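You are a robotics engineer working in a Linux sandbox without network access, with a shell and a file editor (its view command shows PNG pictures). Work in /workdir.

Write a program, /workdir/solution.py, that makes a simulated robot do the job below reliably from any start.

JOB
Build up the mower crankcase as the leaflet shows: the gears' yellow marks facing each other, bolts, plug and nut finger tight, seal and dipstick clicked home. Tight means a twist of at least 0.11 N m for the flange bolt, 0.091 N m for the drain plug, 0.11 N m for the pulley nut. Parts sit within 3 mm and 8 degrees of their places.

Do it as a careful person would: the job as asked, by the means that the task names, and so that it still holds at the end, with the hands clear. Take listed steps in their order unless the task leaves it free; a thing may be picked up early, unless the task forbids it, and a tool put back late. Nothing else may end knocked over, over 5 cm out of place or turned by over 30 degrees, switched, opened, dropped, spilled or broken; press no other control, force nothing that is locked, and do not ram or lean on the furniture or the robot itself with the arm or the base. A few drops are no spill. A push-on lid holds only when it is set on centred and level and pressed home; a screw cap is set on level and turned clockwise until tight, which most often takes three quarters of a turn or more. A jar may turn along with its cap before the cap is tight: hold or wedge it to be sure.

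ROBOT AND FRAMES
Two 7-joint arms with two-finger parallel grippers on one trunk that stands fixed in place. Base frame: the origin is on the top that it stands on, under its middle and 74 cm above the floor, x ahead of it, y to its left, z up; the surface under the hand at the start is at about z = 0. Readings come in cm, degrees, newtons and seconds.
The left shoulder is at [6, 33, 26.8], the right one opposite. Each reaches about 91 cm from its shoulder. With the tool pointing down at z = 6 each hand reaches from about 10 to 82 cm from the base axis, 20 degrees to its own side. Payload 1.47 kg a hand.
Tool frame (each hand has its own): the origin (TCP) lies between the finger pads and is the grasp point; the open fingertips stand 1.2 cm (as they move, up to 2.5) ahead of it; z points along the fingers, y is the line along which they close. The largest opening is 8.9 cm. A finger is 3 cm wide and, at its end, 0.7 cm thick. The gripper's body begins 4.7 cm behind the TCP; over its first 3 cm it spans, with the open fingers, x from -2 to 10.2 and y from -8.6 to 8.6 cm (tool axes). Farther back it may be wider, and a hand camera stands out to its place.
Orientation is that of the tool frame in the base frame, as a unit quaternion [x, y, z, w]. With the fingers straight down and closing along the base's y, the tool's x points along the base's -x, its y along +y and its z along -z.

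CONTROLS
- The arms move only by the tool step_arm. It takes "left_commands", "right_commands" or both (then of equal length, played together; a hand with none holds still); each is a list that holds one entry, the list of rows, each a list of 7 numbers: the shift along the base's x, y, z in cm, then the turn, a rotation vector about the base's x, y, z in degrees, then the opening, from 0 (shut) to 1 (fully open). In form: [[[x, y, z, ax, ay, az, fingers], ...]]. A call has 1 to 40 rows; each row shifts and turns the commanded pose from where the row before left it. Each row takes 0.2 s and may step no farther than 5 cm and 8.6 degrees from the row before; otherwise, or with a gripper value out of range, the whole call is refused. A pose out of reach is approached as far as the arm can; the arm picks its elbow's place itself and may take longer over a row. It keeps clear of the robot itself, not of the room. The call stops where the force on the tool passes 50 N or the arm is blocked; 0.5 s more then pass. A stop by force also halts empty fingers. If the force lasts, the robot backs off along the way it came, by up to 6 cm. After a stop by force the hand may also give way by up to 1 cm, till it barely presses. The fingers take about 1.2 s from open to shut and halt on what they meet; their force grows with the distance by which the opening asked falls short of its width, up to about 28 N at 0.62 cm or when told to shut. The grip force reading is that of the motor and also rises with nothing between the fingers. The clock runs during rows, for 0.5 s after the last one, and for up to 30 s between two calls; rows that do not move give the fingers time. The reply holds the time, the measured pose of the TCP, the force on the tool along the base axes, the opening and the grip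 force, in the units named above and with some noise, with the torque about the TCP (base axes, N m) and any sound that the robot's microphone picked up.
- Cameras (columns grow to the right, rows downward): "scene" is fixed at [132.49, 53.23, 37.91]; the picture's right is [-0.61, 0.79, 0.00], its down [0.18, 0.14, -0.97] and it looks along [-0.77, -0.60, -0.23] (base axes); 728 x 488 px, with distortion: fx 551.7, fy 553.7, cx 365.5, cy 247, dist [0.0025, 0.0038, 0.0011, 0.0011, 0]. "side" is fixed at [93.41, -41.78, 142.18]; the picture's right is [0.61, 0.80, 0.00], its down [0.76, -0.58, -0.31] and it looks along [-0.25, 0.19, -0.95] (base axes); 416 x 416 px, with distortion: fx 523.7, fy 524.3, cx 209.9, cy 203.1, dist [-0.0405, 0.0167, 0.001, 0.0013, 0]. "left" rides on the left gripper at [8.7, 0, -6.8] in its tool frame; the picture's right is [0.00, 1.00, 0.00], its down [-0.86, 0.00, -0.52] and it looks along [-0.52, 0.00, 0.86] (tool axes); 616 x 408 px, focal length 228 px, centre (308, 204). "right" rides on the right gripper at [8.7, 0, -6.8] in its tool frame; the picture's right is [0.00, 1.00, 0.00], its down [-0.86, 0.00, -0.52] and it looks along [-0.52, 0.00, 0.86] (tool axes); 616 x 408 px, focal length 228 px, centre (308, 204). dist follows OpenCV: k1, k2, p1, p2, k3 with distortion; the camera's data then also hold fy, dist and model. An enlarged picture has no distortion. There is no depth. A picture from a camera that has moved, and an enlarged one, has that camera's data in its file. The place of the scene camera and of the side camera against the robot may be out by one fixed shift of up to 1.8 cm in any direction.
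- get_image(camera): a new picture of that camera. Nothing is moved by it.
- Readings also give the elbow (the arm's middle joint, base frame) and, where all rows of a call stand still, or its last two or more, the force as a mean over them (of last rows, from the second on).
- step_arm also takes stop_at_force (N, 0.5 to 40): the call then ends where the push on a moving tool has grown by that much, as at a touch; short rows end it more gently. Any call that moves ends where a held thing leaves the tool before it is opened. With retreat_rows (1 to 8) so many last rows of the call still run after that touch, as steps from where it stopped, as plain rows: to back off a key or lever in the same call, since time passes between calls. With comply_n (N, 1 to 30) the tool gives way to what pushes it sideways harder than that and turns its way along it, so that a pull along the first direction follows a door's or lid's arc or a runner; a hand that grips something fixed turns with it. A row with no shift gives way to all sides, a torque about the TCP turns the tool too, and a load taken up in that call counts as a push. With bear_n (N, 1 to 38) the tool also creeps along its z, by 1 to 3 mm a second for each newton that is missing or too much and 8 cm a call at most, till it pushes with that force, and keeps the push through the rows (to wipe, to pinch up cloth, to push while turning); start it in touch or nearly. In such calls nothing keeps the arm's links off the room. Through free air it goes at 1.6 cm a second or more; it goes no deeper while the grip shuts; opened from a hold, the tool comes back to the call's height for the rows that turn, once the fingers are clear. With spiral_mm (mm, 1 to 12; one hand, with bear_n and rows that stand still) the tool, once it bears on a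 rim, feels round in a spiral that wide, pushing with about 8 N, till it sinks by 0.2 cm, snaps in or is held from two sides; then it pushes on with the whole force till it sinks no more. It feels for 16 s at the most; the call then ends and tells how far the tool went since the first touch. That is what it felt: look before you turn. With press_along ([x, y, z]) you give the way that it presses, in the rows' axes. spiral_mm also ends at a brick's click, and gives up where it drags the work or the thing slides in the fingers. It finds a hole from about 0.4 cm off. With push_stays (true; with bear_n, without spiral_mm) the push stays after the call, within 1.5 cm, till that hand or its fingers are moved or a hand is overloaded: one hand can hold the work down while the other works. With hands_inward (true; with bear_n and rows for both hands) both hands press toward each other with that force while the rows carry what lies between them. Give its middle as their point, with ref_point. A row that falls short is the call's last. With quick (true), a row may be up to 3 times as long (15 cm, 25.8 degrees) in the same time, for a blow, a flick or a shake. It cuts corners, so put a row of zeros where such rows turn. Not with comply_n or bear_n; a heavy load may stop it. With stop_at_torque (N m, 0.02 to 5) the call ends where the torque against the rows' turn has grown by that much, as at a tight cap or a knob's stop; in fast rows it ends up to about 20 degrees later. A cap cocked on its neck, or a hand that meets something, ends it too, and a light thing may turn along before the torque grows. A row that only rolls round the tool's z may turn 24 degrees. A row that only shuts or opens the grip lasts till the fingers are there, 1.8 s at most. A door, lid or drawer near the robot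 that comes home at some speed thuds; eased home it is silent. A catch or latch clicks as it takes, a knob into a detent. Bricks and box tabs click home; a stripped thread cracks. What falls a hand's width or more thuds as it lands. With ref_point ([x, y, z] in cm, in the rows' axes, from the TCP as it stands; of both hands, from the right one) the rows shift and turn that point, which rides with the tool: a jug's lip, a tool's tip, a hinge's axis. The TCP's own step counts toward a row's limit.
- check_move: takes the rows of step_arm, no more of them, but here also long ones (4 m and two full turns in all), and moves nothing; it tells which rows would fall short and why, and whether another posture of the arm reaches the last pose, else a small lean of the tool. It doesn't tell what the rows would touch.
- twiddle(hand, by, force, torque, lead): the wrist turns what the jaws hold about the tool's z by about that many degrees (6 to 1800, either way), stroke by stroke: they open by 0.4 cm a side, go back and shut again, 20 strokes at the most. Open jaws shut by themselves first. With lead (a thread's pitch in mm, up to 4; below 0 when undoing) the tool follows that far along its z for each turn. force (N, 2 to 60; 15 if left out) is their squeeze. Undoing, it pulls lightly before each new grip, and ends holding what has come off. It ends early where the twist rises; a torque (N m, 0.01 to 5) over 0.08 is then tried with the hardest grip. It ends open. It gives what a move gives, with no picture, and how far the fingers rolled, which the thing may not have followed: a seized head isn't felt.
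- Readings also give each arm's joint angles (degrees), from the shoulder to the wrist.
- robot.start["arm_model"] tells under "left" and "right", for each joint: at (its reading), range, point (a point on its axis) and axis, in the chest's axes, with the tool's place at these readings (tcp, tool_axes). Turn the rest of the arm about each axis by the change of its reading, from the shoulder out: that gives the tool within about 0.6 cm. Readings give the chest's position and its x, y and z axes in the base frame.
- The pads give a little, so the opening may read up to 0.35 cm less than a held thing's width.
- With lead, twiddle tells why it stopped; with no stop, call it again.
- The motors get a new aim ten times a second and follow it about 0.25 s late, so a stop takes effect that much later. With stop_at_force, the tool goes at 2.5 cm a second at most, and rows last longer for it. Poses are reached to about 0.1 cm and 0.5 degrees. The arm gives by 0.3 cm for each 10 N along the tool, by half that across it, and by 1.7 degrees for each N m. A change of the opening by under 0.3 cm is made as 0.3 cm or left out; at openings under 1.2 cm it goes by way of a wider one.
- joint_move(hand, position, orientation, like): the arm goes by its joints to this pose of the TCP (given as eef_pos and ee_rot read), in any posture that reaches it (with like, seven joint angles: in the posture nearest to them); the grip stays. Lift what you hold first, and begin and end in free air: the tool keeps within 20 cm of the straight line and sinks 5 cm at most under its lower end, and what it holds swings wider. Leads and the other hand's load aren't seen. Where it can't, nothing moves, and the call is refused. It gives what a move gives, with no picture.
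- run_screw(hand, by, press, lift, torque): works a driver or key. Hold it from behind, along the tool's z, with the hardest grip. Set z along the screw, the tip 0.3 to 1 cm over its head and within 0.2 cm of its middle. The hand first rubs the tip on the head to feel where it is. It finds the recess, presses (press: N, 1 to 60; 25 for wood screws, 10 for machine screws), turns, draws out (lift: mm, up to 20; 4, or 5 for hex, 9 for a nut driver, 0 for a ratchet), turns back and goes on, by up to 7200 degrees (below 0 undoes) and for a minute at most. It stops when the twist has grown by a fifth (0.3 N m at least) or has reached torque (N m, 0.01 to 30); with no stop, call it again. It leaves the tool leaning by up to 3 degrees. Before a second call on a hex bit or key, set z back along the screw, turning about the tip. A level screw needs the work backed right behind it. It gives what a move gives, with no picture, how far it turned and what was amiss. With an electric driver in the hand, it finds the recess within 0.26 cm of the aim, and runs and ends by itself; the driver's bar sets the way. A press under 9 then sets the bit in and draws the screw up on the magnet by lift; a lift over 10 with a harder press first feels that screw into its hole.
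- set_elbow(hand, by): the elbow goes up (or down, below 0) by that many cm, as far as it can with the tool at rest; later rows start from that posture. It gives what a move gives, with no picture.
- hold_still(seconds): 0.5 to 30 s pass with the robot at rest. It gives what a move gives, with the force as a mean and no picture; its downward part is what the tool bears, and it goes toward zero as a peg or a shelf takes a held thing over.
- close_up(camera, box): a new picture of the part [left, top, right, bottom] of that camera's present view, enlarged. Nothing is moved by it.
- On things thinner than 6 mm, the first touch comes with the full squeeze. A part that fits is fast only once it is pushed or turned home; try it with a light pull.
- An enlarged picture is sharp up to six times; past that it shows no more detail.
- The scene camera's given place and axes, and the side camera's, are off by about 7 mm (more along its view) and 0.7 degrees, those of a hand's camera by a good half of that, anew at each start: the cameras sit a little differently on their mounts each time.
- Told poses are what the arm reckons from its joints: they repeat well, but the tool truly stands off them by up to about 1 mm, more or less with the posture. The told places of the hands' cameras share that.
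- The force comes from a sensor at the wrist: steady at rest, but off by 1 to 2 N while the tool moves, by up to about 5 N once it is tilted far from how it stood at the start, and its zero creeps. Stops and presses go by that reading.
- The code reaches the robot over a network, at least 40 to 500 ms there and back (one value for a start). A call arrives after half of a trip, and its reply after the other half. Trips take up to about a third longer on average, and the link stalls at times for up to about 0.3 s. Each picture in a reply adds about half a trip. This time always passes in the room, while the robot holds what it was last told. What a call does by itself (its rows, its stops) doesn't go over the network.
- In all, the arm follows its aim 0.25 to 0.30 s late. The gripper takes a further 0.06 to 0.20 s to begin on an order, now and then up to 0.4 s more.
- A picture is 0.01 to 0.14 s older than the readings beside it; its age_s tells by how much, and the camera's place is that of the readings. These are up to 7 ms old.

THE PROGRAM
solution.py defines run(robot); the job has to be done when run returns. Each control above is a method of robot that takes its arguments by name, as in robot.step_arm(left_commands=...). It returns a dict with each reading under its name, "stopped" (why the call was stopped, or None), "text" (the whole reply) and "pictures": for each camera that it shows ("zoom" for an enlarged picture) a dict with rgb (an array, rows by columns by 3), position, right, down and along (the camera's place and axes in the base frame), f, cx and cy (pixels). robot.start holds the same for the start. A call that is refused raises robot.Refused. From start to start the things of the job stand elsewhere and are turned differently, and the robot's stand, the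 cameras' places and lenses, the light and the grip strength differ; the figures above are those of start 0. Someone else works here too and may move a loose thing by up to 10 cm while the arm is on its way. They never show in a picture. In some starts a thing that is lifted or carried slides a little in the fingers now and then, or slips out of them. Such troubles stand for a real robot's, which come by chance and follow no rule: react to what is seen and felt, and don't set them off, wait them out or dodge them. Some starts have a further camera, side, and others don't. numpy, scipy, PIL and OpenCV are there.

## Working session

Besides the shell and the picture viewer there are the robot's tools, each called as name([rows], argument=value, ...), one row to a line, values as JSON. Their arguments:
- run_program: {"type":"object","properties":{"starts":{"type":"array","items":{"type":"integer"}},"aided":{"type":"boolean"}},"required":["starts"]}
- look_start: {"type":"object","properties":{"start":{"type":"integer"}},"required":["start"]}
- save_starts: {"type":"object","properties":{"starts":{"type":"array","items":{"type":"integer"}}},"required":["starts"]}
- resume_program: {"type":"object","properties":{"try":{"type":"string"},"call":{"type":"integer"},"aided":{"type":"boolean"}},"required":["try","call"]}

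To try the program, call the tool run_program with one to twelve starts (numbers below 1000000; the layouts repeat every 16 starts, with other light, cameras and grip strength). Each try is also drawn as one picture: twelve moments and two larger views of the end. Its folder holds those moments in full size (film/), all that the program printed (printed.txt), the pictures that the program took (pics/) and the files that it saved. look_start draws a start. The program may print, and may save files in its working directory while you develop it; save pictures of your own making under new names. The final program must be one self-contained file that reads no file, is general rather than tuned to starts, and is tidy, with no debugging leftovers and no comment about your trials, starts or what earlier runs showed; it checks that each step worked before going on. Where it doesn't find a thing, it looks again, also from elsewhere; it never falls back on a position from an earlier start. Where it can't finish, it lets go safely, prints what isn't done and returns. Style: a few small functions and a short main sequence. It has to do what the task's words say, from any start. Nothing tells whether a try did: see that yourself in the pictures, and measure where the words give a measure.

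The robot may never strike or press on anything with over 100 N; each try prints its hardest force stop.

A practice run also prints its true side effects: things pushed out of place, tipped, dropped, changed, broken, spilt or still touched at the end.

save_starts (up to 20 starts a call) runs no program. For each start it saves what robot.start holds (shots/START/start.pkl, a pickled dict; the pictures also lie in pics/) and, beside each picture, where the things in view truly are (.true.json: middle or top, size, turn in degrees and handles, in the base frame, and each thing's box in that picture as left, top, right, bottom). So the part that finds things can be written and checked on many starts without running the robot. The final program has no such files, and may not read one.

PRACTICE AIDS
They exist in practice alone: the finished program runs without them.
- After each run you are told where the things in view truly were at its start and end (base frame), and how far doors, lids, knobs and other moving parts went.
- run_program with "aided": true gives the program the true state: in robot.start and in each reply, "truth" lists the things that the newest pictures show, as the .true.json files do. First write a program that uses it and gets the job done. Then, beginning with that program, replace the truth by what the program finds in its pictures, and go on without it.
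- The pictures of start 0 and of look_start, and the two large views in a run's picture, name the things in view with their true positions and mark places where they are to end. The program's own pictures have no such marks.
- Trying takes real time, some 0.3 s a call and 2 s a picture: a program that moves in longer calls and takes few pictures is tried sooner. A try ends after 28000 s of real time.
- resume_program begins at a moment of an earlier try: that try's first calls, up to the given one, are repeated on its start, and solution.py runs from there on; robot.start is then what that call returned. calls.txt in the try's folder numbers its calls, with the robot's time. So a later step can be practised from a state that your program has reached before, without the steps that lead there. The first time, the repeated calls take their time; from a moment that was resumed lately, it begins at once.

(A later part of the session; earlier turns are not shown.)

```bash
cd /workdir && cat src/g_grasps.py src/h_handling.py
```

```text
# ---------------------------------------------------------------- grasps

class Grasp:
    """Where the tool stands in a part's frame, the width that it closes on, and how poor a hold that is."""

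    def __init__(self, tool, width, cost=0.0):
        self.tool, self.width, self.cost = tool, width, cost


ROUND, FLATS = range(0, 360, 15), range(0, 360, 60)
# From above: the width, the lowest and the highest place for the fingertips, and the tool's yaws.
HANDLES = {
    CRANK_GEAR: (2.9, 1.1, 1.3, ROUND), CAMSHAFT: (1.4, 4.2, 4.8, ROUND), SPOOL: (1.24, 0.5, 1.0, ROUND),
    GOVERNOR_GEAR: (3.9, 0.25, 0.5, np.arange(0, 360, 22.5)), THRUST_WASHER: (3.4, -0.3, 0, ROUND),
    BEARING: (4.0, 0.6, 0.75, ROUND), DOWEL: (1.0, 1.5, 1.8, ROUND), COVER: (4.4, 2.0, 2.3, (0, 180)),
    BOLT: (1.3, 2.9, 3.05, FLATS), SEAL: (3.2, 0.4, 0.55, ROUND), DIPSTICK: (2.0, 4.5, 5.0, ROUND),
    PLUG: (1.6, 1.25, 1.5, FLATS), PULLEY: (5.4, 0.15, 1.3, ROUND), PULLEY_WASHER: (2.96, -0.2, 0, ROUND),
    NUT: (1.64, 0.3, 0.55, FLATS)}
# By the lower end, which leaves the top to the other hand: the width and how far up the pads may come.
STEMS = {BOLT: (0.76, 2.45), DOWEL: (1.0, 1.2), DIPSTICK: (0.4, 3.25), PLUG: (0.94, 0.78), SPOOL: (1.8, 0.7)}


def top_grasps(part):
    width, lowest, highest, yaws = HANDLES[part]
    for yaw, share in itertools.product(yaws, (0, 0.5, 1)):
        tips = lowest + share * (highest - lowest)
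        yield Grasp(downward((*(CRANK if part is COVER else (0, 0)), tips + fingertip(width)), yaw), width, 0.6 * share)


def stem_grasps(thing):
    """Grasps by the lower end of a part that lies on its side, with its top away from the camera, or on its head."""
    width, station = STEMS[thing.part]
    for flip in [np.eye(4)] + [thing.part.flip] * (thing.part is DOWEL):
        pose = thing.pose @ flip
        lean = tilt(pose)
        for yaw in ROUND if lean > 150 else ():
            yield Grasp(flip @ turn(Z, yaw) @ shift(z=station - fingertip(width)), width)
        for angle, roll, depth in itertools.product({max(lean, 72), 72, 81, 90, 100, 110}, (0, -10, 10, -22, 22),
                                                    (0.8, 0.6, 0.45, 0.3, 0.2)):
            margin = 1.55 + thing.part.radius * abs(np.tan(np.radians(angle - 90)))
            if abs(angle - lean) < 35 and angle < 115:
                tool = downward((0, 0, station), heading(-pose[2, :2]) + roll, -angle)
                yield Grasp(flip @ tool @ shift(margin, 0, depth - fingertip(width)), width,
                            0.01 * (abs(angle - 90) + abs(roll)) + 0.005 * abs(angle - lean) + 0.25 / depth)


def pinch(thing, tool):
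    """The grasp that pads with their tips at this pose would get on two spots that face each other, or None."""
    within = inv(tool) @ thing.pose
    local = carry(within, thing.part.points)
    held = local[(np.abs(local[:, 0]) < 1.55) & (local[:, 2] < 0.35)]
    if len(held) < 10:
        return None
    one, other = (held[side * held[:, 1] > (side * held[:, 1]).max() - 0.04].mean(0) for side in (1, -1))
    (x, y, z), (dx, width, dz) = (one + other) / 2, one - other
    lever, skew = norm(carry(within, thing.part.middle) - (x, y, z)), np.hypot(dx, dz) / (width + 1e-6)
    if not (skew < 0.3 and 0.3 < width < 7.3 and abs(x) < 1.1 and z < -0.17 and lever < 1.8):
        return None
    cost = 0.01 * (180 - tilt(tool)) + 0.2 * (abs(x) + lever) - 0.15 / z + 3 * skew
    return Grasp(inv(within) @ shift(0, y, -fingertip(width)), width, cost)


def loose_grasps(thing):
    """Any grasps from above that are good enough to lay a part elsewhere; a lying pin is taken across or endwise."""
    lying, (lowest, top) = thing.part in STEMS and 45 < tilt(thing.pose) < 135, thing.span
    for yaw, roll, pitch in itertools.product(range(0, 360, 90 if lying else 15),
                                              (0, -12, 12, -24, 24) if lying else (0,), (0, -12, 12, -24, 24)):
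        track = shift(*thing.middle[:2]) @ turn(Z, heading(thing.pose[:3, 2]) + yaw)
        tool = turn(Y, 180 + pitch) @ turn(X, roll)
        for slide, height in itertools.product(np.arange(-2.8, 2.9, 0.4), np.arange(lowest + 0.13, top - 0.4, 0.25)[-6:]):
            grasp = pinch(thing, track @ shift(slide, 0, height + 1.25 * np.abs(tool[2, :2]).sum()) @ tool)
            if grasp:
                yield grasp


def strain(hand, pose):
    """How awkward it is for the arm to stand here and a little higher; infinite if it cannot."""
    joints = hand.joints_for(pose)
    if joints is None or hand.joints_for(shift(z=5) @ pose) is None:
        return np.inf
    sunk = max(joints[1] - 44 - 0.25 * max(joints[0], 20), 0) * (joints[0] > 0)
    return 0.02 * max(joints[1] - 45, 0) + 0.12 * sunk + 0.002 * abs(joints[6]) + 0.02 * max(abs(joints[6]) - 150, 0)


def pick_options(bench, thing, grasps):
    """The grasps that have room round the thing, each with a hand and an opening, the best first."""
    relief, options = bench.relief(thing), []
    for grasp in grasps:
        pose = shift(z=0.2 * (thing.part.height < 0.35)) @ thing.pose @ grasp.tool
        for spare in (1.4, 0.9, 0.5):
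            room = relief.leeway(pose, gripper(grasp.width + spare, grasp.width)) if tilt(pose) > 130 else -1
            if room >= 0:
                cost = grasp.cost + 0.12 / (min(room, spare / 2) + 0.04) + bench.setbacks(pose)
                options.append((cost, grasp, grasp.width + spare))
    best = {}
    for cost, grasp, opening in sorted(options, key=lambda option: option[0]):
        best.setdefault(grasp, (cost, opening))
    options = [(cost + strain(hand, thing.pose @ grasp.tool), hand, grasp, opening)
               for grasp, (cost, opening) in itertools.islice(best.items(), 80) for hand in bench.hands]
    return sorted((option for option in options if option[0] < np.inf), key=lambda option: option[0])


def placing(bench, hand, seat, grasp):
    """The best way for this hand to seat a part held so: its cost, the part's pose, and how far it has to drop."""
    relief, points, options = bench.relief().grown(0.1), gripper(grasp.width + 0.6, grasp.width), []
    for pose in seat.poses(hand.case):
        tool = pose @ grasp.tool
        drop = max(0.1 - relief.clearance(tool, points), 0)
        if drop < seat.drop:
            room = relief.leeway(shift(z=drop) @ tool, points)
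            options.append((drop + 0.1 / (room + 0.1) + strain(hand, shift(z=drop) @ tool), pose, drop))
    return min(options, key=lambda option: option[0], default=(np.inf, None, 0))


# ---------------------------------------------------------------- picking, passing on, laying down

def measure(hand):
    """Finds how the held part now lies in the fingers."""
    part, tool = hand.load.part, hand.pose
    view = hand.look(carry(tool, hand.load.points), 0.9)
    pose, pads = hand.held, tool @ shift(z=fingertip(hand.gap) - 0.4)
    if part.period == 60:
        pose = orient(part, fit(part.shape, pose, [view], (.1, .05, .15, 1, 3, 3), pads)[0], [view])
    near = fit(part.shape, pose, [view], (.08, .05, .15, 1.5, 3, 3), pads)
    far = fit(part.shape, pose, [view], (.25, .1, .5, 4, 10, 6), pads, searches=2)
    pose, score = far if far[1] > near[1] + 0.04 else near
    if score < 0.3:
        raise Failure(f'the {part.name} is not seen in the fingers')
    hand.load = Thing(part, inv(tool) @ (orient(part, pose, [view]) if part.flat else pose), score)


def close_on(hand, thing, width):
    """Shuts the fingers; the rubber seal is only pinched, so that it stays round."""
    hand.grip(width - 0.4 if thing.part is SEAL else 0)
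    gap = hand.gap
    if not max(0.85 * width - 0.35, 0.08) < gap < 1.17 * width + 0.3:
        hand.grip(gap + 1)
        raise Failure(f'the fingers closed to {gap:.2f} cm on the {thing.part.name}')
    hand.load = Thing(thing.part, inv(hand.pose) @ thing.pose)


def release(hand, spare=0.7):
    hand.load = None
    hand.grip(hand.gap + spare)


def confirm(hand, thing):
    """A last look at a thing that is about to be taken; it may have been moved."""
    view = hand.look(thing.points, 1.2)
    pose, score = fit(thing.part.shape, thing.pose, [view], (.12, .12, .03, .5, .5, 1.5))
    if score < 0.35 or norm(offset(thing.pose, pose)[:3]) > 0.5:
        raise Failure(f'the {thing.part.name} is not where it was seen')
    thing.pose = pose


def reach_for(hand, thing, grasp):
    if hand.feel(thing.pose @ grasp.tool) > 0.25:
        raise Failure(f'the fingers met something on the way to the {thing.part.name}')


def pick(bench, thing, hand, grasp, opening):
    """Takes a loose thing and lifts it; the try counts as a setback until the thing is seen in the fingers."""
    bench.tried.append(thing.pose @ grasp.tool)
    hand.grip(opening)
    bench.bring(hand, thing.pose @ grasp.tool @ shift(z=-3.5))
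    if bench.relief(thing).hidden(thing, (hand.pose @ hand.camera)[:3, 3]) < 0.35:
        confirm(hand, thing)
    reach_for(hand, thing, grasp)
    close_on(hand, thing, grasp.width)
    bench.loose.remove(thing)
    hand.source = thing.pose
    hand.go(shift(z=4) @ hand.aim, 0.8)
    measure(hand)
    bench.tried.pop()


def taking(giver, part, outward):
    """The best grasp by the top, the camera outward, on a part that the giver holds by its stem."""
    def cost(grasp):
        x, _, z = carry(inv(giver) @ part.pose @ grasp.tool, np.vstack(fingers(grasp.width)[::len(FINGER)])).T
        room = max(-1.55 - x[z < 2.6].max(initial=-9), z.min() - 2.5)
        return grasp.cost + 10 * max(0.25 - room, 0) - 5 * (part.pose @ grasp.tool)[:3, 0] @ outward
    return min(top_grasps(part.part), key=cost)


def meeting(bench, giver, taker):
    """Where to pass a part held by its stem, both hands leaning alike: the giver's pose and the taker's outside."""
    relief, lean = bench.relief().grown(1), (180 - tilt(giver.load.pose)) / 2
    outward = turn(X, taker.side * -lean)[:3, 1] * taker.side
    for y, z, x in itertools.product(np.array([20, 26, -20, -26]) * giver.side, (9, 12, 15, 18, 22, 27, 32), (0, -5, 5)):
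        pose = shift(*carry(bench.case, (x, y, z))) @ turn(X, -giver.side * lean) @ downward((0, 0, 0), -90 * giver.side)
        part = Thing(giver.load.part, pose @ giver.load.pose)
        stand = part.pose @ taking(pose, part, outward).tool
        if all(relief.clearance(at, gripper(3)) > 2 and strain(hand, at) < 0.7
               for hand, at in ((giver, pose), (taker, stand), (taker, stand @ shift(z=-10)))):
            return pose, outward
    raise Failure('the hands find no place to meet')


def pass_on(bench, giver):
    """The other hand takes the part by its top; gives that hand."""
    taker, part = bench.other(giver), giver.load.part
    if part is DOWEL and giver.load.pose[0, 2] > 0.5:
        giver.load.pose = giver.load.pose @ part.flip
    pose, outward = meeting(bench, giver, taker)
    bench.bring(giver, pose)
    thing = Thing(part, giver.held)
    grasp = taking(giver.pose, thing, outward)
    taker.grip(grasp.width + 2)
    taker.travel(thing.pose @ grasp.tool @ shift(z=-10), bench.relief())
    measure(giver)
    thing.pose = taker.case @ inv(giver.case) @ giver.held
    taker.go(thing.pose @ grasp.tool @ shift(z=-3), 2)
    view, pads = taker.look(thing.points, 1.2), taker.case @ inv(giver.case) @ giver.pose
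    for piece in fingers(giver.gap)[::len(FINGER)]:
        view.blind |= view.silhouette(carry(pads, piece), 2) & ~view.silhouette(thing.points[-len(thing.points) // 2:])
    for spread in ((.15, .15, .15, 1, 3, 1), (.1, .1, .1, 2, 2, 2)):
        thing.pose = fit(part.shape, orient(part, thing.pose, [view]), [view], spread, frame(thing.middle, pads[:3, :3]))[0]
    grasp = taking(pads, thing, outward)
    taker.go(thing.pose @ grasp.tool @ shift(z=-2), 1, rest=0)
    reach_for(taker, thing, grasp)
    close_on(taker, thing, grasp.width)
    taker.source = giver.source
    release(giver, 1.8)
    giver.back_off(9)
    taker.back_off(3)
    measure(taker)
    return taker


def resting_place(bench, hand):
    """A tool pose that lays the held part where both hands reach it, else where it came from.

    It is to stand upright if it can, else to lie with its top towards the robot.
    """
    part, relief, points, ways = hand.load.part, bench.relief().grown(1), hand.points(), []
    lies = part in STEMS and (tilt(hand.load.pose) < 160 or part in (BOLT, DIPSTICK, PLUG))
    for yaw, pitch in itertools.product(range(0, 360, 30), (0, -20, 20, -35, 35, -50, 50)):
        tool = downward((0, 0, 0), yaw, pitch)
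        pose = tool @ hand.load.pose
        cost = abs(pitch) + 0.2 * abs(wrap(heading(pose[:3, 2]) - 180)) if lies else min(tilt(pose), 180 - tilt(pose))
        step = [*-carry(pose, part.middle)[:2], BOARD + 0.03 - carry(tool, points)[:, 2].min()]
        ways.append((cost + 0.1 * abs(wrap(yaw - 180)), shift(*step) @ tool))
    around = np.vstack([ring(share * (part.shape.size / 2 + 0.5), BOARD)[::10] for share in (0.3, 0.65, 1)])
    spots = [carry(bench.case, (x, y * side, 0)) * [1, 1, 0]
             for x in np.arange(-10, 11, 2.5) for y in np.arange(17, 38, 2.5) for side in (1, -1)]
    spots = [spot for spot in spots if abs(relief.above(around + spot)).max() < 0.1]
    spots.sort(key=lambda spot: norm(spot - 47 * X) + 0.4 * abs(spot[1] - hand.aim[1, 3]))
    for (_, tool), spot in itertools.product(sorted(ways, key=lambda way: way[0]), spots[:25]):
        pose = shift(*spot) @ tool
        if relief.clearance(pose, points) > 0 and strain(hand, pose) < 0.8 and part is not COVER:
            return pose
    return hand.source @ inv(hand.load.pose)


def lay_down(bench, hand):
    pose = resting_place(bench, hand)
    bench.bring(hand, shift(z=2) @ pose)
    hand.feel(shift(z=-0.2) @ pose, 0.25)
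    thing = Thing(hand.load.part, hand.held)
    release(hand, 1.5)
    thing.pose = shift(z=-bench.relief().above(thing.points).min()) @ thing.pose
    bench.loose.append(thing)
    hand.rise(5)


def stances(bench, thing):
    """Poses of the shut fingers just behind a thing, each with the way to push and how far off its middle that is."""
    lowest, top = thing.span
    leaning = np.cross(Z, unit((thing.middle - bench.case[:3, 3]) * [1, 1, 0]))
    for angle, yaw, lean, height, aside in itertools.product(
            range(0, 360, 15), range(0, 360, 90), (0, 15, 30), {lowest, max(lowest, BOARD)}, (0, -0.7, 0.7, -1.4, 1.4)):
        track = shift(*thing.middle[:2]) @ turn(Z, angle)
        tool = turn(Z, -angle) @ turn(leaning, lean) @ downward((0, 0, 0), angle + yaw)
        tips = carry(tool, np.vstack(fingers(0)))
        step = np.array([0, aside, height + 0.2]) - tips[tips[:, 2] < tips[:, 2].min() + 0.9].mean(0) * Y - tips.min(0) * Z
        tips, points = (tips + step)[tips[:, 2] + step[2] < top], carry(inv(track), thing.points)
        left, right = np.percentile(tips[:, 1], (0, 100)) if len(tips) else (0, 0)
        outside = np.abs(points[:, 1] - (left + right) / 2) - (right - left) / 2
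        if (points[outside < -0.3, 2] > height + 0.5).any():
            step[0] = points[outside < 0.3, 0].min() - tips[:, 0].max() - 0.35
            yield track @ shift(*step) @ tool, track[:3, 0], max(left, -right, 0)


def shoves(bench, thing, grasps):
    """Ways to push a thing, but off nothing, to where more of the grasps have room: cost, hand, start and end."""
    relief, shut, middle, options = bench.relief(thing), gripper(0), thing.middle, []
    narrow, wide = relief.grown(-0.3), relief.grown(0.2)
    tries = np.array([carry(shift(*middle) @ turn(Z, RANDOM.normal(0, 20)) @ shift(*-middle) @ thing.pose @ grasp.tool,
                            gripper(grasp.width + 0.7)[::5]) for grasp in RANDOM.choice(grasps, 300)])

    @functools.cache
    def chance(x, y):
        return np.sqrt((wide.above(tries + (x, y, 0)).min(1) > 0).mean())

    for start, way, lever in stances(bench, thing):
        room, ends = relief.leeway(start, shut), []
        for far in np.arange(0, 5.1, 0.5) if room >= 0 else ():
            end, ahead = shift(*(far + 0.35) * way) @ start, middle + (far + 0.8) * way
            if (relief.clearance(end, shut) < 0.05 or narrow.above(thing.points + far * way).min() < -0.3
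                    or way[0] > 0.01 and (floor_at(bench.case, ahead) < BOARD or thing.on_case)):
                break
            ends.append((0.1 * far - 8 * chance(*np.round(2 * far * way[:2]) / 2), end))
        if ends[2:]:
            cost, end = min(ends[2:], key=lambda option: option[0])
            cost += 8 * chance(0, 0) + lever + 0.12 / (room + 0.04) + 0.01 * (180 - tilt(start))
            options.append((cost + bench.setbacks(start), start, end))
    return [(cost + max(strain(hand, start), strain(hand, end)), hand, start, end)
            for cost, start, end in sorted(options, key=lambda option: option[0])[:60] for hand in bench.hands]


def shove(bench, thing, hand, start, end):
    bench.tried.append(start)
    hand.grip(0)
    bench.bring(hand, shift(z=3) @ start)
    if hand.feel(start) < 0.25:
        hand.feel(end, 0.25)
        thing.pose = shift(*0.7 * (hand.pose - start)[:3, 3] * [1, 1, 0]) @ thing.pose
    hand.rise(4)


def fetch(bench, seat):
    """Picks a part for the seat; gives the hand that holds it by its top, or None if it had to be laid better first."""
    thing, part, ways = bench.find(seat.part), seat.part, []
    if part in (DOWEL, NUT) and tilt(thing.pose) > 90:
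        thing.pose = thing.pose @ part.flip
    if tilt(thing.pose) < 48:
        ways = [(cost + placing(bench, hand, seat, grasp)[0] - 2.5, None, hand, grasp, opening) for
                cost, hand, grasp, opening in pick_options(bench, thing, top_grasps(part))[:160 // len(seat.yaws)]]
    elif part in STEMS:
        takers = [hand for hand in bench.hands if placing(bench, hand, seat, next(top_grasps(part)))[0] < np.inf]
        ways = [(cost, pass_on, hand, grasp, opening) for cost, hand, grasp, opening
                in pick_options(bench, thing, stem_grasps(thing)) if bench.other(hand) in takers]
    grasps = list(loose_grasps(thing)) if all(way[0] > 2.5 for way in ways) else []
    ways += [(cost + 1.5, lay_down, *how) for cost, *how in pick_options(bench, thing, grasps)]
    cost, then, *how = min(ways, key=lambda way: way[0], default=(np.inf, None))
    if cost > 4.5 and grasps and part not in (CAMSHAFT, COVER):
        trouble, *push = min(shoves(bench, thing, grasps), key=lambda way: way[0], default=(np.inf,))
        if trouble + 4.5 < cost:
            return shove(bench, thing, *push)
    if cost == np.inf:
        bench.tried.append(thing.pose)
        raise Failure(f'the fingers have no room at the {part.name}')
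    pick(bench, thing, *how)
    return then(bench, how[0]) if then else how[0]
```

```bash
cd /workdir && cat src/i_gasket.py src/j_building.py src/z_main.py; cat dev/e9.py dev/hooks.py dev/fp.py
```

```text
# ---------------------------------------------------------------- the gasket, which may only be held by its faces

HOOK_PITCH, HOOK_GAP = 36, 1.0


def edge_grip(end, roll, pitch=0, gap=0.2):
    """The tool, in the gasket's frame, with its lower pad at the lower edge of an end band."""
    return (turn(Z, end) @ shift(y=-8.77) @ turn(X, -90 - pitch)
            @ shift(0, -gap / 2, 0.45 - fingertip(gap)) @ turn(Z, roll))


def take_gasket(bench, seat):
    """Slides one finger under an end of the gasket that stands free, shuts on its faces and lifts it level."""
    thing, options = bench.find(GASKET), []
    relief = bench.relief(thing)
    for hand, end, roll in itertools.product(bench.hands, (0, 180), (0, 180)):
        hooked = thing.pose @ edge_grip(end, roll, HOOK_PITCH, HOOK_GAP)
        room = relief.leeway(shift(z=0.15) @ hooked, gripper(HOOK_GAP))
        cost = min(strain(hand, shift(z=1) @ pose @ edge_grip(end, roll)) for pose in seat.poses(hand.case))
        if room >= 0.2:
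            options.append((cost + strain(hand, hooked) - room - 0.2 * hooked[0, 0], hand, end, roll))
    cost, hand, end, roll = min(options, key=lambda option: option[0], default=(np.inf, None, 0, 0))
    if cost == np.inf:
        raise Failure('no finger gets under the gasket')
    inward = (thing.pose @ turn(Z, end))[:3, 1] * [1, 1, 0]
    hand.grip(HOOK_GAP)
    bench.bring(hand, shift(*3 * Z - 1.5 * inward) @ thing.pose @ edge_grip(end, roll, HOOK_PITCH, HOOK_GAP))
    confirm(hand, thing)
    hooked = thing.pose @ edge_grip(end, roll, HOOK_PITCH, HOOK_GAP)
    hand.feel(shift(*0.4 * Z - 1.2 * inward) @ hooked)
    hand.feel(shift(*-0.2 * Z - 1.2 * inward) @ hooked, 0.1, 3)
    higher = hand.pose[2, 3] + 0.07 - hooked[2, 3]
    hand.feel(shift(*higher * Z + (0.1 - 1.4 * higher) * inward) @ hooked, 0.3)
    hand.opening = 0
    hand.rows([np.r_[-0.07 * Z, 0, 0, 0]] * 3 + [np.zeros(6)] * 2)
    hand.go(shift(z=6) @ thing.pose @ edge_grip(end, roll), 0.4)
    if hand.gap < 0.08:
        raise Failure('the fingers missed the gasket')
    hand.load, hand.source = Thing(GASKET, inv(edge_grip(end, roll))), thing.pose
    bench.loose.remove(thing)
    return hand


def greenness(pose, view):
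    """The share of the gasket's band that looks green if it lies at this pose."""
    band = carry(pose, dotted(rounded_box(5.06, 8.41, 2.5, 0.2), 0.3)[:, :3])
    return view.sample(np.float32(colours(view)['green']), view.project(band[view.shows(band)])[None]).mean()


def watch(hand, watcher):
    """Finds how the gasket lies in the fingers with the other hand's camera."""
    tool = watcher.case @ inv(hand.case) @ hand.pose
    view = watcher.look(carry(tool, hand.load.points), 1.5)
    fits = [fit(GASKET.shape, tool @ hand.load.pose, [view], (size, .05, size, 1, 6 * size, .5), tool, 2)
            for size in (0.15, 0.4, 0.8)]
    pose, score = max(fits, key=lambda found: found[1] + greenness(found[0], view))
    if score > 0.35 and greenness(pose, view) > 0.6:
        hand.load = Thing(GASKET, inv(tool) @ pose, score)


def lay_gasket(bench, hand, seat):
    """Sets the gasket on the dowels, its far end on the rim, and draws the lower finger out."""
    watcher = bench.other(hand)
    pose = min(seat.poses(hand.case), key=lambda pose: strain(hand, shift(z=1) @ pose @ inv(hand.load.pose)))
    tool = pose @ inv(hand.load.pose)
    pose = shift(z=0.47) @ nudge(pose, np.r_[0, 0, 0, 2.5 * np.cross(Z, tool[:3, 2])])
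    bench.bring(hand, shift(z=seat.top + 1.5 - RIM) @ tool)
    seat.served = True
    hand.feel(shift(z=1.6) @ pose @ inv(hand.load.pose))
    watcher.travel(downward(carry(bench.case, (-7, 0, 28)), 180, 15), bench.relief())
    for height in (1.3, 0):
        watch(hand, watcher)
        hand.feel(shift(z=height) @ pose @ inv(hand.load.pose), 0.15, 4)
    release(hand, 0.35)
    hand.back_off(4)
    bench.park(watcher)


# ---------------------------------------------------------------- building in

class Seat:
    """Where a part belongs.

    entry: the height at which it starts to meet its mate. top: the height at which it is clear of everything.
    free: the height down to which it goes before it has to be pressed or screwed. lead: its thread's pitch in mm.
    snaps: whether it clicks home. sunk: how much of it is then hard to see. yaws: the turns in which it may sit.
    drop: how far it may slide down by itself where the hand cannot follow.
    """

    def __init__(self, part, place, z, entry, top=None, free=None, lead=0, snaps=False, sunk=0.0,
                 yaws=range(0, 360, 30), drop=0.5):
        self.part, self.place, self.entry, self.top = part, np.array([*place, z]), entry, top or entry
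        self.free, self.lead, self.snaps, self.yaws, self.drop = free or z, lead, snaps, yaws, drop
        self.shape = part.shape.upper(sunk - 0.01)
        self.served, self.fast = False, not (lead or snaps)

    def poses(self, case):
        return [case @ shift(*self.place) @ turn(Z, yaw) for yaw in self.yaws]


SHAFT_END = CRANK_STEPS[-1][1]
SEATS = [
    Seat(CRANK_GEAR, CRANK, 7.63, 9.4, SHAFT_END, yaws=[0], drop=2),
    Seat(CAMSHAFT, CAM_BORE, 4.95, 6.8, 7.2, sunk=2.7, yaws=[0]),
    Seat(GOVERNOR_GEAR, GOVERNOR_PIN, 7.6, 10.25, yaws=np.arange(0, 360, 22.5)),
    Seat(SPOOL, GOVERNOR_PIN, 9.0, 10.25),
    Seat(THRUST_WASHER, CRANK, 9.43, 13.5, SHAFT_END, drop=1.5),
    Seat(BEARING, CRANK, 9.63, 13.5, SHAFT_END, free=12.95),
    *[Seat(DOWEL, hole, 8.5, RIM, free=8.95, sunk=2.0) for hole in DOWEL_HOLES],
    Seat(GASKET, (0, 0), RIM, 10.9, SHAFT_END, yaws=[0, 180]),
    Seat(COVER, (0, 0), LID, 11.0, SHAFT_END, yaws=[0]),
    *[Seat(BOLT, hole, 8.7, 11.28, free=9.5, lead=1.25, sunk=2.58) for hole in BOLT_HOLES],
    Seat(SEAL, CRANK, 12.13, 13.5, SHAFT_END, free=12.9, snaps=True, sunk=0.65),
    Seat(DIPSTICK, DIPSTICK_HOLE, 7.74, 11.78, free=8.4, snaps=True, sunk=4.04),
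    Seat(PLUG, DRAIN_HOLE, 11.13, 12.03, free=11.8, lead=1.25, sunk=0.9),
    Seat(PULLEY, CRANK, 13.5, 15.5, SHAFT_END, yaws=[0]),
    Seat(PULLEY_WASHER, CRANK, 15.5, SHAFT_END, drop=0.8),
    Seat(NUT, CRANK, 15.8, SHAFT_END, free=16.8, lead=1.5)]
TWIST = 0.18


def line_up(bench, hand, seat):
    """Brings the held part to just over its mate; gives the height to which the hand can take it."""
    _, pose, drop = placing(bench, hand, seat, Grasp(inv(hand.load.pose), hand.gap + 0.2))
    if pose is None:
        raise Failure(f'the {seat.part.name} lies badly in the fingers')
    bench.bring(hand, shift(z=seat.top + 0.9 - pose[2, 3]) @ pose @ inv(hand.load.pose))
    seat.served, hand.snapped = True, False
    measure(hand)
    lowest = max(seat.free, pose[2, 3] + drop)
    pose = bench.sight(hand, pose[:3, 3]) @ inv(hand.case) @ pose
    for height in sorted({seat.top + 0.25, seat.entry + 0.6, seat.entry + 0.2}, reverse=True):
        if lowest < height < hand.held[2, 3] - 0.2:
            hand.feel(shift(z=height - pose[2, 3]) @ pose @ inv(hand.load.pose))
    return lowest


def lower(hand, seat, lowest):
    """Takes the held part down, feeling round where it stands on a rim; tells whether it got there."""
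    for force in (5, 6, 12):
        beyond = 0.03 * force if lowest == seat.free else 0
        hand.sink(max(hand.held[2, 3] - lowest, 0) + beyond, force)
        if hand.held[2, 3] < lowest + 0.2:
            break
        if force < 7:
            hand.rows([np.zeros(6)] * 3, bear_n=8, spiral_mm=3, press_along=[0, 0, -1])
    measure(hand)
    return hand.held[2, 3] < lowest + 0.25


def screw_in(hand, seat):
    """Turns the part between the fingers until it is tight."""
    for _ in range(4):
        reply = hand.call('twiddle', hand=hand.name, by=1800, force=15, torque=TWIST, lead=seat.lead)
        hand.aim, hand.opening = hand.pose, hand.gap
        seat.fast = 'rose to the torque' in reply['text']
        if seat.fast or reply['stopped']:
            break


def wring(hand):
    """Works a tight part in by twisting it to and fro under a push, which makes the arm give way outwards."""
    hand.grip(0)
    for force, times in ((8, 1), (12, 2)):
        rows = np.outer(([5] * 4 + [-5] * 8 + [5] * 4) * times, [0, 0, 0, 0, 0, 1.0])
        rows[:4, :3] = -0.0025 * force * hand.outward(hand.pose[:3, 3])
        hand.rows(rows, bear_n=force, press_along=[0, 0, -1], comply_n=2)


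def leave(hand, seat):
    """Screws or wrings in the part that is between the fingers, if it needs that, and lets go."""
    hand.load = None
    seat.fast |= seat.snaps and hand.snapped
    if seat.part is DOWEL:
        wring(hand)
    screw_in(hand, seat) if seat.lead else release(hand)
    hand.rise(4)


def deliver(bench, seat):
    """Fetches the part and leaves it in its seat."""
    if seat.part is GASKET:
        return lay_gasket(bench, bench.holder or take_gasket(bench, seat), seat)
    hand = next(filter(None, (fetch(bench, seat) for _ in range(4))), None)
    if hand is None:
        raise Failure(f'the {seat.part.name} lies badly')
    for _ in range(3):
        if lower(hand, seat, line_up(bench, hand, seat)):
            return leave(hand, seat)
        hand.rise(seat.top + 1.5 - hand.held[2, 3], 0.5)
        measure(hand)
    raise Failure(f'the {seat.part.name} does not go in')


def examine(bench, seat):
    """The part as it is seen in its seat, or None."""
    part = seat.part
    hand, views = bench.regard(Thing(part, seat.poses(bench.case)[0]), 2)
    seen, pose = [], seat.poses(hand.case)[0]
    leans = [turn(turn(Z, way)[:3, 0], 6) for way in range(0, 360, 60) if part in (DOWEL, SEAL)]
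    for height, lean in itertools.product(np.arange(0, seat.entry + 0.4 - pose[2, 3], 0.3), [np.eye(4), *leans]):
        guess = shift(z=height) @ pose @ lean
        found, score = fit(seat.shape, orient(part, guess, views) if part.period == 60 else guess, views,
                           (.05, .05, .15, 2, 2, 3), searches=2)
        found = orient(part, found, views) if part.mark else found
        seen.append(Thing(part, bench.case @ inv(hand.case) @ found, score - 0.02 * height))
    best = max(seen, key=lambda thing: thing.score)
    if part is GASKET and greenness(hand.case @ inv(bench.case) @ best.pose, views[0]) < 0.5:
        return None
    return best if best.score > 0.35 else None


def misfit(bench, seat, thing):
    """How far the part is from home, as a share of what is allowed."""
    home = min(seat.poses(bench.case), key=lambda pose: abs(offset(pose, thing.pose)[5]))
    x, y, z = thing.middle - carry(home, seat.part.middle)
    yaw = offset(home, thing.pose)[5] * (len(seat.yaws) <= 2)
    return max(np.hypot(x, y) / 0.3, abs(z) / 0.25, abs(yaw) / 8, tilt(thing.pose) / min(8, 12 / seat.part.radius))


# For pressing with the fingertips: the opening and the places on the part's top.
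PRESSES = {GOVERNOR_GEAR: (1.2, [(0, 0)]), GASKET: (1.3, DOWEL_HOLES), COVER: (3.4, [CRANK])}


def press(bench, seat, thing, forces):
    """Pushes the part down with the fingertips, leaning the hand where the shaft's end would meet its palm."""
    gap, places = PRESSES.get(seat.part, (2.3 if tuple(seat.place[:2]) == CRANK else 0, [(0, 0)]))
    relief, points = bench.relief(), gripper(gap)
    for place in places:
        top = carry(bench.case, seat.place + [*place, seat.part.height])
        poses = [downward(top, yaw, pitch) @ shift(1.25 * np.sign(pitch), 0, -fingertip(gap))
                 for yaw in range(0, 360, 30) for pitch in (0, 34)]
        options = [(strain(hand, pose) + 0.02 * (180 - tilt(pose)), hand, pose) for pose in poses
                   if relief.clearance(shift(z=0.15) @ pose, points) > 0 for hand in bench.hands]
        cost, hand, pose = min(options, key=lambda option: option[0], default=(np.inf, None, None))
        if cost == np.inf:
            raise Failure(f'there is no room to press the {seat.part.name}')
        pose, above = hand.case @ inv(bench.case) @ pose, thing.points[:, 2].max() - top[2] + 1
        hand.grip(gap)
        bench.bring(hand, shift(z=max(above, seat.top + 1 - top[2])) @ pose)
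        hand.feel(shift(z=above - 0.7) @ pose)
        hand.snapped = False
        for force in forces:
            if not hand.snapped:
                hand.push(np.clip(hand.pose[2, 3] - pose[2, 3], 0, above), force)
                hand.go(shift(z=hand.pose[2, 3] - pose[2, 3] + 0.4) @ pose, 0.5)
        seat.fast |= seat.snaps and (hand.snapped or max(forces) > 40)
        hand.rise(max(4, seat.top + 1 - top[2]))


def regrip(bench, seat, thing):
    """Takes hold of the part in its seat once more, to screw or wring it in further."""
    for _, hand, grasp, opening in pick_options(bench, thing, top_grasps(seat.part)):
        bench.tried.append(thing.pose @ grasp.tool)
        hand.grip(opening)
        bench.bring(hand, thing.pose @ grasp.tool @ shift(z=-3.5))
        reach_for(hand, Thing(seat.part, bench.sight(hand, thing.middle) @ inv(bench.case) @ thing.pose), grasp)
        return leave(hand, seat)
    raise Failure(f'the fingers have no room at the {seat.part.name}')


def mend(bench, seat, thing, count):
    """Goes on with a part that is in its seat but not home, harder each time; in the end it is to be put in anew."""
    if seat.lead or seat.part is DOWEL:
        regrip(bench, seat, thing)
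    elif seat.snaps:
        press(bench, seat, thing, (40, 40, 55) if count else (40, 40))
    elif seat.part is BEARING:
        press(bench, seat, thing, (40, 55) if count > 1 else (40,))
    elif count % 3 < 2:
        press(bench, seat, thing, (30,) if count % 3 else (15,))
    else:
        seat.served = False
        bench.loose.append(thing)


# ---------------------------------------------------------------- the job

def recover(bench):
    """After a failure: both hands draw back, and what they hold is laid down, except for the gasket."""
    for hand in sorted(bench.hands, key=lambda hand: hand.load is not None):
        hand.aim = hand.pose
        if hand.gap < 0.08:
            hand.load = None
        if hand.pose[2, 3] < 24:
            hand.move(shift(z=4) @ hand.aim if hand.load or tilt(hand.aim) > 150 else hand.aim @ shift(z=-4), 1.0)
    for hand in bench.hands:
        if hand.load and hand.load.part is not GASKET:
            lay_down(bench, hand)


def trace(bench, seat, in_seat):
    """Looks for a lost part on the case and on the board; in_seat tells whether it may have fallen into place."""
    thing = bench.fallen(seat.part)
    seat.served = in_seat and bool(thing) and norm((thing.middle - carry(bench.case, seat.place))[:2]) < 1.2
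    if not seat.served:
        bench.loose += filter(None, [thing])
        bench.survey()


def check(bench, seat, count):
    """Looks at the part in its seat, which has been done count times before; mends it unless it is home."""
    thing = examine(bench, seat)
    if thing is None:
        return trace(bench, seat, False)
    bench.loose = [other for other in bench.loose if not other.same(thing)]
    if seat.fast and misfit(bench, seat, thing) < (0.7 if count < 2 else 1):
        return thing
    return mend(bench, seat, thing, count)


def install(bench, seat):
    """Builds one part in and goes on with it until it is seen to be home."""
    trouble, counts, bench.before = None, itertools.count(), None
    for attempt in range(14):
        try:
            if trouble:
                recover(bench)
            if bench.before is None:
                bench.memorise()
            elif isinstance(trouble, Slip) or trouble and attempt % 3 == 2 and not (seat.served or bench.holder):
                trace(bench, seat, True)
            trouble = None
            if not seat.served:
                deliver(bench, seat)
            thing = check(bench, seat, next(counts))
            if thing:
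                return bench.built.append(thing)
        except Failure as failure:
            trouble, seat.served = failure, seat.served and not bench.holder
            print(f'{failure}; trying again')
    raise Failure(f'the {seat.part.name} could not be built in')


def retire(bench):
    """Sets down whatever is still held and takes both hands away."""
    with contextlib.suppress(Failure):
        recover(bench)
    for hand in bench.hands:
        with contextlib.suppress(Failure):
            if hand.load:
                hand.sink(hand.pose[2, 3])
                release(hand)
                hand.back_off(4)
            bench.park(hand)


def run(robot):
    bench = Bench(robot)
    try:
        bench.get_bearings()
        bench.survey()
        for seat in SEATS:
            install(bench, seat)
    except Failure as failure:
        print(f'Stopped: {failure}. Not done:', ', '.join(seat.part.name for seat in SEATS[len(bench.built):]))
    retire(bench)
_examine, _lower, _press, _lay, _shove, _fallen, _survey, _detour, _regrip = examine, lower, press, lay_down, shove, Bench.fallen, Bench.survey, Bench.detour, regrip
def examine(bench, seat):
    t = _examine(bench, seat)
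    say(' EXAMINE', seat.part.name, t and (show(inv(bench.case) @ shift(*-bench.case[:3, :3] @ seat.place) @ t.pose), round(float(t.score), 2), 'misfit', round(float(misfit(bench, seat, t)), 2), seat.fast))
    return t
def lower(hand, seat, lowest):
    say(' LOWER from', show(hand.held), 'to', round(lowest, 2)); r = _lower(hand, seat, lowest); say(' LOWERED', r, show(hand.held)); return r
def press(bench, seat, thing, force):
    say(' PRESS', force); _press(bench, seat, thing, force); say(' PRESSED', seat.fast)
def regrip(bench, seat, thing):
    say(' REGRIP'); _regrip(bench, seat, thing)
def lay_down(bench, hand):
    say(' LAY DOWN', hand.load.part.name); return _lay(bench, hand)
def shove(bench, thing, hand, start, end):
    say(' SHOVE', thing.part.name, show(thing.pose), 'tool', show(start), 'by', (end - start)[:2, 3]); _shove(bench, thing, hand, start, end); say(' SHOVED', show(thing.pose))
def fallen(self, part):
    r = _fallen(self, part); say(' FALLEN', part.name, r and carry(inv(self.case), r.pose[:3, 3])); return r
def survey(self):
    _survey(self); say(' SURVEY', ' '.join(f"{t.part.name[:8]}{'?' * t.vague}{carry(inv(self.case), t.middle)[:2].round().astype(int).tolist()}" for t in self.loose).replace(', ', ','))
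def detour(self, hand, goal, relief):
    r = _detour(self, hand, goal, relief)
    if r: say('  detour', [carry(inv(self.case) @ p, hand.load.middle).round(1).tolist() for p in [hand.aim, *r, goal]])
    return r
Bench.fallen, Bench.survey, Bench.detour = fallen, survey, detour
def print(*a): say('FAIL', *a)
def run(robot):
    say('layout', layout(robot)); b = Bench(robot); bad = []; COUNT['layout'] = layout(robot); COUNT['bench'] = b
    try:
        b.get_bearings(); b.survey()
    except Exception:
        say(traceback.format_exc()); _print(traceback.format_exc()[-300:]); return
    for k, seat in enumerate(SEATS[:COUNT.get('until', 20)]):
        COUNT['step'] = k
        say('STEP', k, seat.part.name, 'call', COUNT['call'], 't', b.hands[0].readings['time_s'])
        keep(kind='state', step=k, call=COUNT['call'], case=b.case, hands=[(h.camera, h.case, h.wood, h.aim, h.opening) for h in b.hands],
             things=[[(t.part.name, t.pose, t.score, t.vague) for t in g] for g in (b.loose, b.built)])
        try: install(b, seat)
        except Exception as e:
            say('GAVE UP', traceback.format_exc() if not isinstance(e, Failure) else e); bad.append(k)
            if len(bad) > 2: break
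            try: recover(b)
            except Exception: say('FAIL2', traceback.format_exc()); break
    _print('bad', bad, 'last', k)
    retire(b)
    say('END t', b.hands[0].readings['time_s'], 'wall', time.time() - COUNT['wall'], 'cpu', time.process_time())


# ================================================================ DEV HOOKS
import pickle, sys, time, traceback
np.set_printoptions(precision=2, suppress=True, linewidth=200)
_print = print
def say(*a):
    with open('out.txt', 'a') as f: _print(*a, file=f)
def show(pose): return np.r_[pose[:3, 3], tilt(pose), heading(pose[:3, 2]), heading(pose[:3, 0])].round(2)
def who(skip=2):
    f, names = sys._getframe(skip), []
    while f and len(names) < 5 and f.f_code.co_name != 'run':
        names.append(f.f_code.co_name); f = f.f_back
    return '<'.join(n for n in names if n not in ('rows', 'move', '<listcomp>', '<genexpr>'))
COUNT = dict(wall=time.time(), call=0, view=0, fit=0, tag='')
_call, _look, _fit = Hand.call, Hand.look, fit
def call(self, control, **a):
    COUNT['call'] += 1
    try: r = _call(self, control, **a)
    except Slip as e:
        say(f"  #{COUNT['call']} t={self.readings['time_s']:.0f} {self.name[0]} {control} {who()} p={self.reading('eef_pos')} stopped SLIP {e} {'thud' in self.readings['text']}"); raise
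    except Refusal as e:
        COUNT['call'] -= 1; say('  REFUSED', control, e, self.reading('eef_pos'), self.reading('joint angles'), {k: np.round(v, 2).tolist() for k, v in a.items() if k in ('position', 'orientation', 'like')}); raise
    if control not in ('close_up', 'get_image'):
        o = {k: v for k, v in a.items() if not k.endswith('commands') and k not in ('hand', 'position', 'orientation', 'like')}
        n = [len(v[0]) for k, v in a.items() if k.endswith('commands')]
        extra = ' '.join(l for l in r['text'].split('\n') if not l.startswith(('left_', 'right_', 'time_s', 'chest')) and 'joints allow' not in l)
        say(f"  #{COUNT['call']} t={r['time_s']:.0f} {self.name[0]} {control}{n or ''} {o or ''} {who()} p={self.reading('eef_pos')} f={self.reading('ft_force')} g={self.gap} j={self.reading('joint angles')[[0,1,2,6]].round()} w={time.time()-COUNT['wall']:.0f} {extra[:400]}")
    return r
def look(self, *a, **k):
    v = _look(self, *a, **k); v.number = COUNT['view']; COUNT['view'] += 1
    with open('views.pkl', 'ab') as f:
        pickle.dump(dict(kind='view', number=v.number, png=cv2.imencode('.png', v.rgb)[1], f=v.f, centre=v.centre, pose=v.pose, tool=self.pose, gap=self.gap,
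                         hand=self.name, case=self.case, wood=self.wood, blind=cv2.imencode('.png', v.blind)[1], who=who(), tag=COUNT['tag'], call=COUNT['call']), f)
    say(f'  view {v.number} {who()} f={v.f:.0f}')
    return v
def keep(**k):
    with open('views.pkl', 'ab') as f: pickle.dump(k, f)
_go = Hand.go
def go(self, *a, **k):
    _go(self, *a, **k)
    if k.get('rest', 1): say('     off', offset(self.aim, self.pose))
Hand.call, Hand.look, Hand.go = call, look, go
def fit(shape, pose, views, spread, *a, **k):
    r = _fit(shape, pose, views, spread, *a, **k)
    w = who()
    if not w.startswith(('candidates', 'calibrate', 'hunt', 'level')):
        name = next((p.name for p in KIT if p.shape.solids is shape.solids), 'case')
        keep(kind='fit', name=name, start=pose, pose=r[0], score=r[1], views=[v.number for v in views], who=w)
        about = a[0] if a and a[0] is not None else np.eye(4)
        d = offset(pose, r[0])
        say(f'  fit {name} v{views[0].number} {w.split("<")[0]} s={r[1]:.2f} d={np.r_[d[:3] @ about[:3, :3], d[3:] @ about[:3, :3]]} -> {show(r[0])}')
    return r
_inspect, _pick = Bench.inspect, pick
def inspect(self, thing):
    r = _inspect(self, thing)
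    say(f' inspect {thing.part.name}{"?" * thing.vague} {show(thing.pose)} ->', r and (r.part.name, show(r.pose), round(r.score, 2)))
    if r: keep(kind='fit', name=r.part.name, start=thing.pose, pose=r.pose, score=r.score, views=[COUNT['view'] - 2, COUNT['view'] - 1], who='inspect')
    return r
def pick(bench, thing, hand, grasp, opening):
    T = thing.pose @ grasp.tool
    say(f' pick {thing.part.name} {hand.name} tool {show(T)} in part {show(grasp.tool)} width {grasp.width:.2f} opening {opening:.2f} cost {grasp.cost:.2f} j {hand.joints_for(T).round()}')
    return _pick(bench, thing, hand, grasp, opening)
Bench.inspect = inspect
def pictures_back(robot):
    robot.start.setdefault('pictures', {})
    for n in ('left', 'right'):
        if n not in robot.start['pictures']: robot.start['pictures'][n] = dict(cx=308., cy=204., f=robot.get_image(camera=n)['pictures'][n]['f'], rgb=np.zeros((408, 616, 3)))
FP={0: [50.7, 9.1, 29.3, 34.6, -30.6, 33.4], 1: [35.9, 15.7, 35.5, 37.3, -11.8, 32.1], 2: [37.2, 12.2, 33.6, 35.3, -16.9, 35.6], 3: [43.0, 17.0, 30.3, 35.0, -17.5, 35.6], 4: [36.0, 15.3, 31.5, 35.8, -16.0, 35.9], 5: [38.6, 6.7, 35.2, 32.6, -21.8, 37.2], 6: [33.6, 20.1, 37.9, 36.5, -14.4, 34.2], 7: [41.2, 21.0, 32.4, 36.5, -14.2, 31.7], 8: [37.6, 10.9, 34.2, 37.7, -26.8, 35.0], 9: [38.4, 7.9, 32.8, 36.9, -27.9, 36.8], 10: [40.2, 22.9, 28.6, 38.0, -9.4, 36.5], 11: [42.6, 18.0, 29.0, 35.9, -15.8, 37.3], 12: [40.5, 22.5, 30.8, 55.0, -33.1, 30.8], 13: [37.3, 12.1, 34.4, 37.1, -12.7, 38.0], 14: [31.8, 4.4, 38.6, 41.4, -34.3, 30.9], 15: [46.2, 2.3, 32.8, 37.0, -27.8, 33.2]}
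def layout(robot): return min(FP,key=lambda k:norm(np.array(FP[k])-np.r_[robot.start['left_eef_pos'],robot.start['right_eef_pos']]))
```

```bash
cd /workdir && ls runs 2>/dev/null | tail -20; ls; nproc; cat dev/log.py; python3 dev/log.py 023_start34 15 | cut -c1-260 | tail -60
```

```text
021_start14
021_start3
021_start4
021_start8
022_start10
022_start13
022_start4
023_start34
023_start37
023_start44
023_start47
mock
mock1
mock12
mock13
mock15
mock2
mock5
mock6
mock9
data
dev
pics
runs
shots
solution.py
src
start0
tmp
2
import sys,re
# usage: log.py RUN [step ...] [-v]  condensed log
args=[a for a in sys.argv[1:] if not a.startswith('-')]; v='-v' in sys.argv
L=open(f'/workdir/runs/{args[0]}/out.txt').read().split('\n'); step=prev=None
for l in L:
    if l.startswith('STEP'): step=l.split()[1]
    if args[1:] and step not in args[1:]: continue
    if step is None and not l.startswith(('FAIL','Trace')): continue
    if l.startswith(('  view','    ','  File','During','Traceback')) and not (l.startswith('     off') and '-o' in sys.argv) or not l: continue
    if l.startswith('  #') and ('travel' in l or 'inspect' in l) and 'stopped' not in l and '-t' not in sys.argv: continue
    l=re.sub(r'stops so far: \d+, the hardest at \d+ N','',l).replace('(the readings are from after the stop); the commanded pose is now the measured one','')
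    if not v and l.startswith('  #') and not re.search('stop|click|sound|thud|crack|spiral|bear|twiddle',l.replace("'stop_at_force'",'')): continue
    if l.startswith('  fit') and '-f' not in sys.argv: continue
    if l.startswith('  fit') and l.split(' s=')[0]==prev and '-ff' not in sys.argv: continue
    prev=l.split(' s=')[0]
    l=l.replace('np.float64','').replace('array','').replace("the force on the tool changed by as much as was asked; the commanded pose now lies on the row's line, as far along as the tool got",'TOUCH').replace("'press_along': [0, 0, -1]",'').replace(' hand)',')').replace('stopped in row','row')
    l=re.sub(r'\s+',' ',l).replace('[ ','[').replace(' ]',']').replace('step_arm','').replace("{'stop_at_force': 6}",'')
    l=re.sub(r'(\w+)(<\w+)(<\w+)*',r'\1\2',l)
    print(l[:int(next((a[2:] for a in sys.argv if a.startswith('-w')),260))])
STEP 15 dipstick call 1087 t 2214.9
 inspect dipstick [45.54 20.58 1.87 92.35 -7.45 172.95] -> ('dipstick', ([45.65, 20.5 , 1.95, 88.56, -6.37, -8.18]), (0.67))
 pick dipstick right tool [47.3 20.31 3.65 178.56 -6.37 173.63] in part [-1.66 -0. 1.7 90. 0.05 0.05] width 0.40 opening 1.80 cost 0.32 j [53. 53. 0. 70. -1. 56. -120.]
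 detour [[-0.9, 15.1, 6.1], [-9.0, 13.0, 19.7], [-9.0, -18.1, 19.7], [-4.9, -18.1, 17.7]]
 LOWER from [52.28 -1.05 12. 0.17 -159.1 -29.91] to 8.4
 LOWERED True [52.29 -1.35 8.19 4.04 96.44 -30.06]
 EXAMINE dipstick (([-0.03, 0. , 0.14, 0.71, -64.3 , -0.02]), 0.64, 'misfit', 0.57, False)
 PRESS (40, 40)
 PRESSED False
 EXAMINE dipstick (([-0.09, 0.01, 0.11, 0.89, -53.71, 0.01]), 0.67, 'misfit', 0.45, False)
 PRESS (40, 40, 55)
 PRESSED True
 EXAMINE dipstick (([-0.06, -0.07, 0.03, 0.72, 33.91, -0.02]), 0.69, 'misfit', 0.19, True)
```

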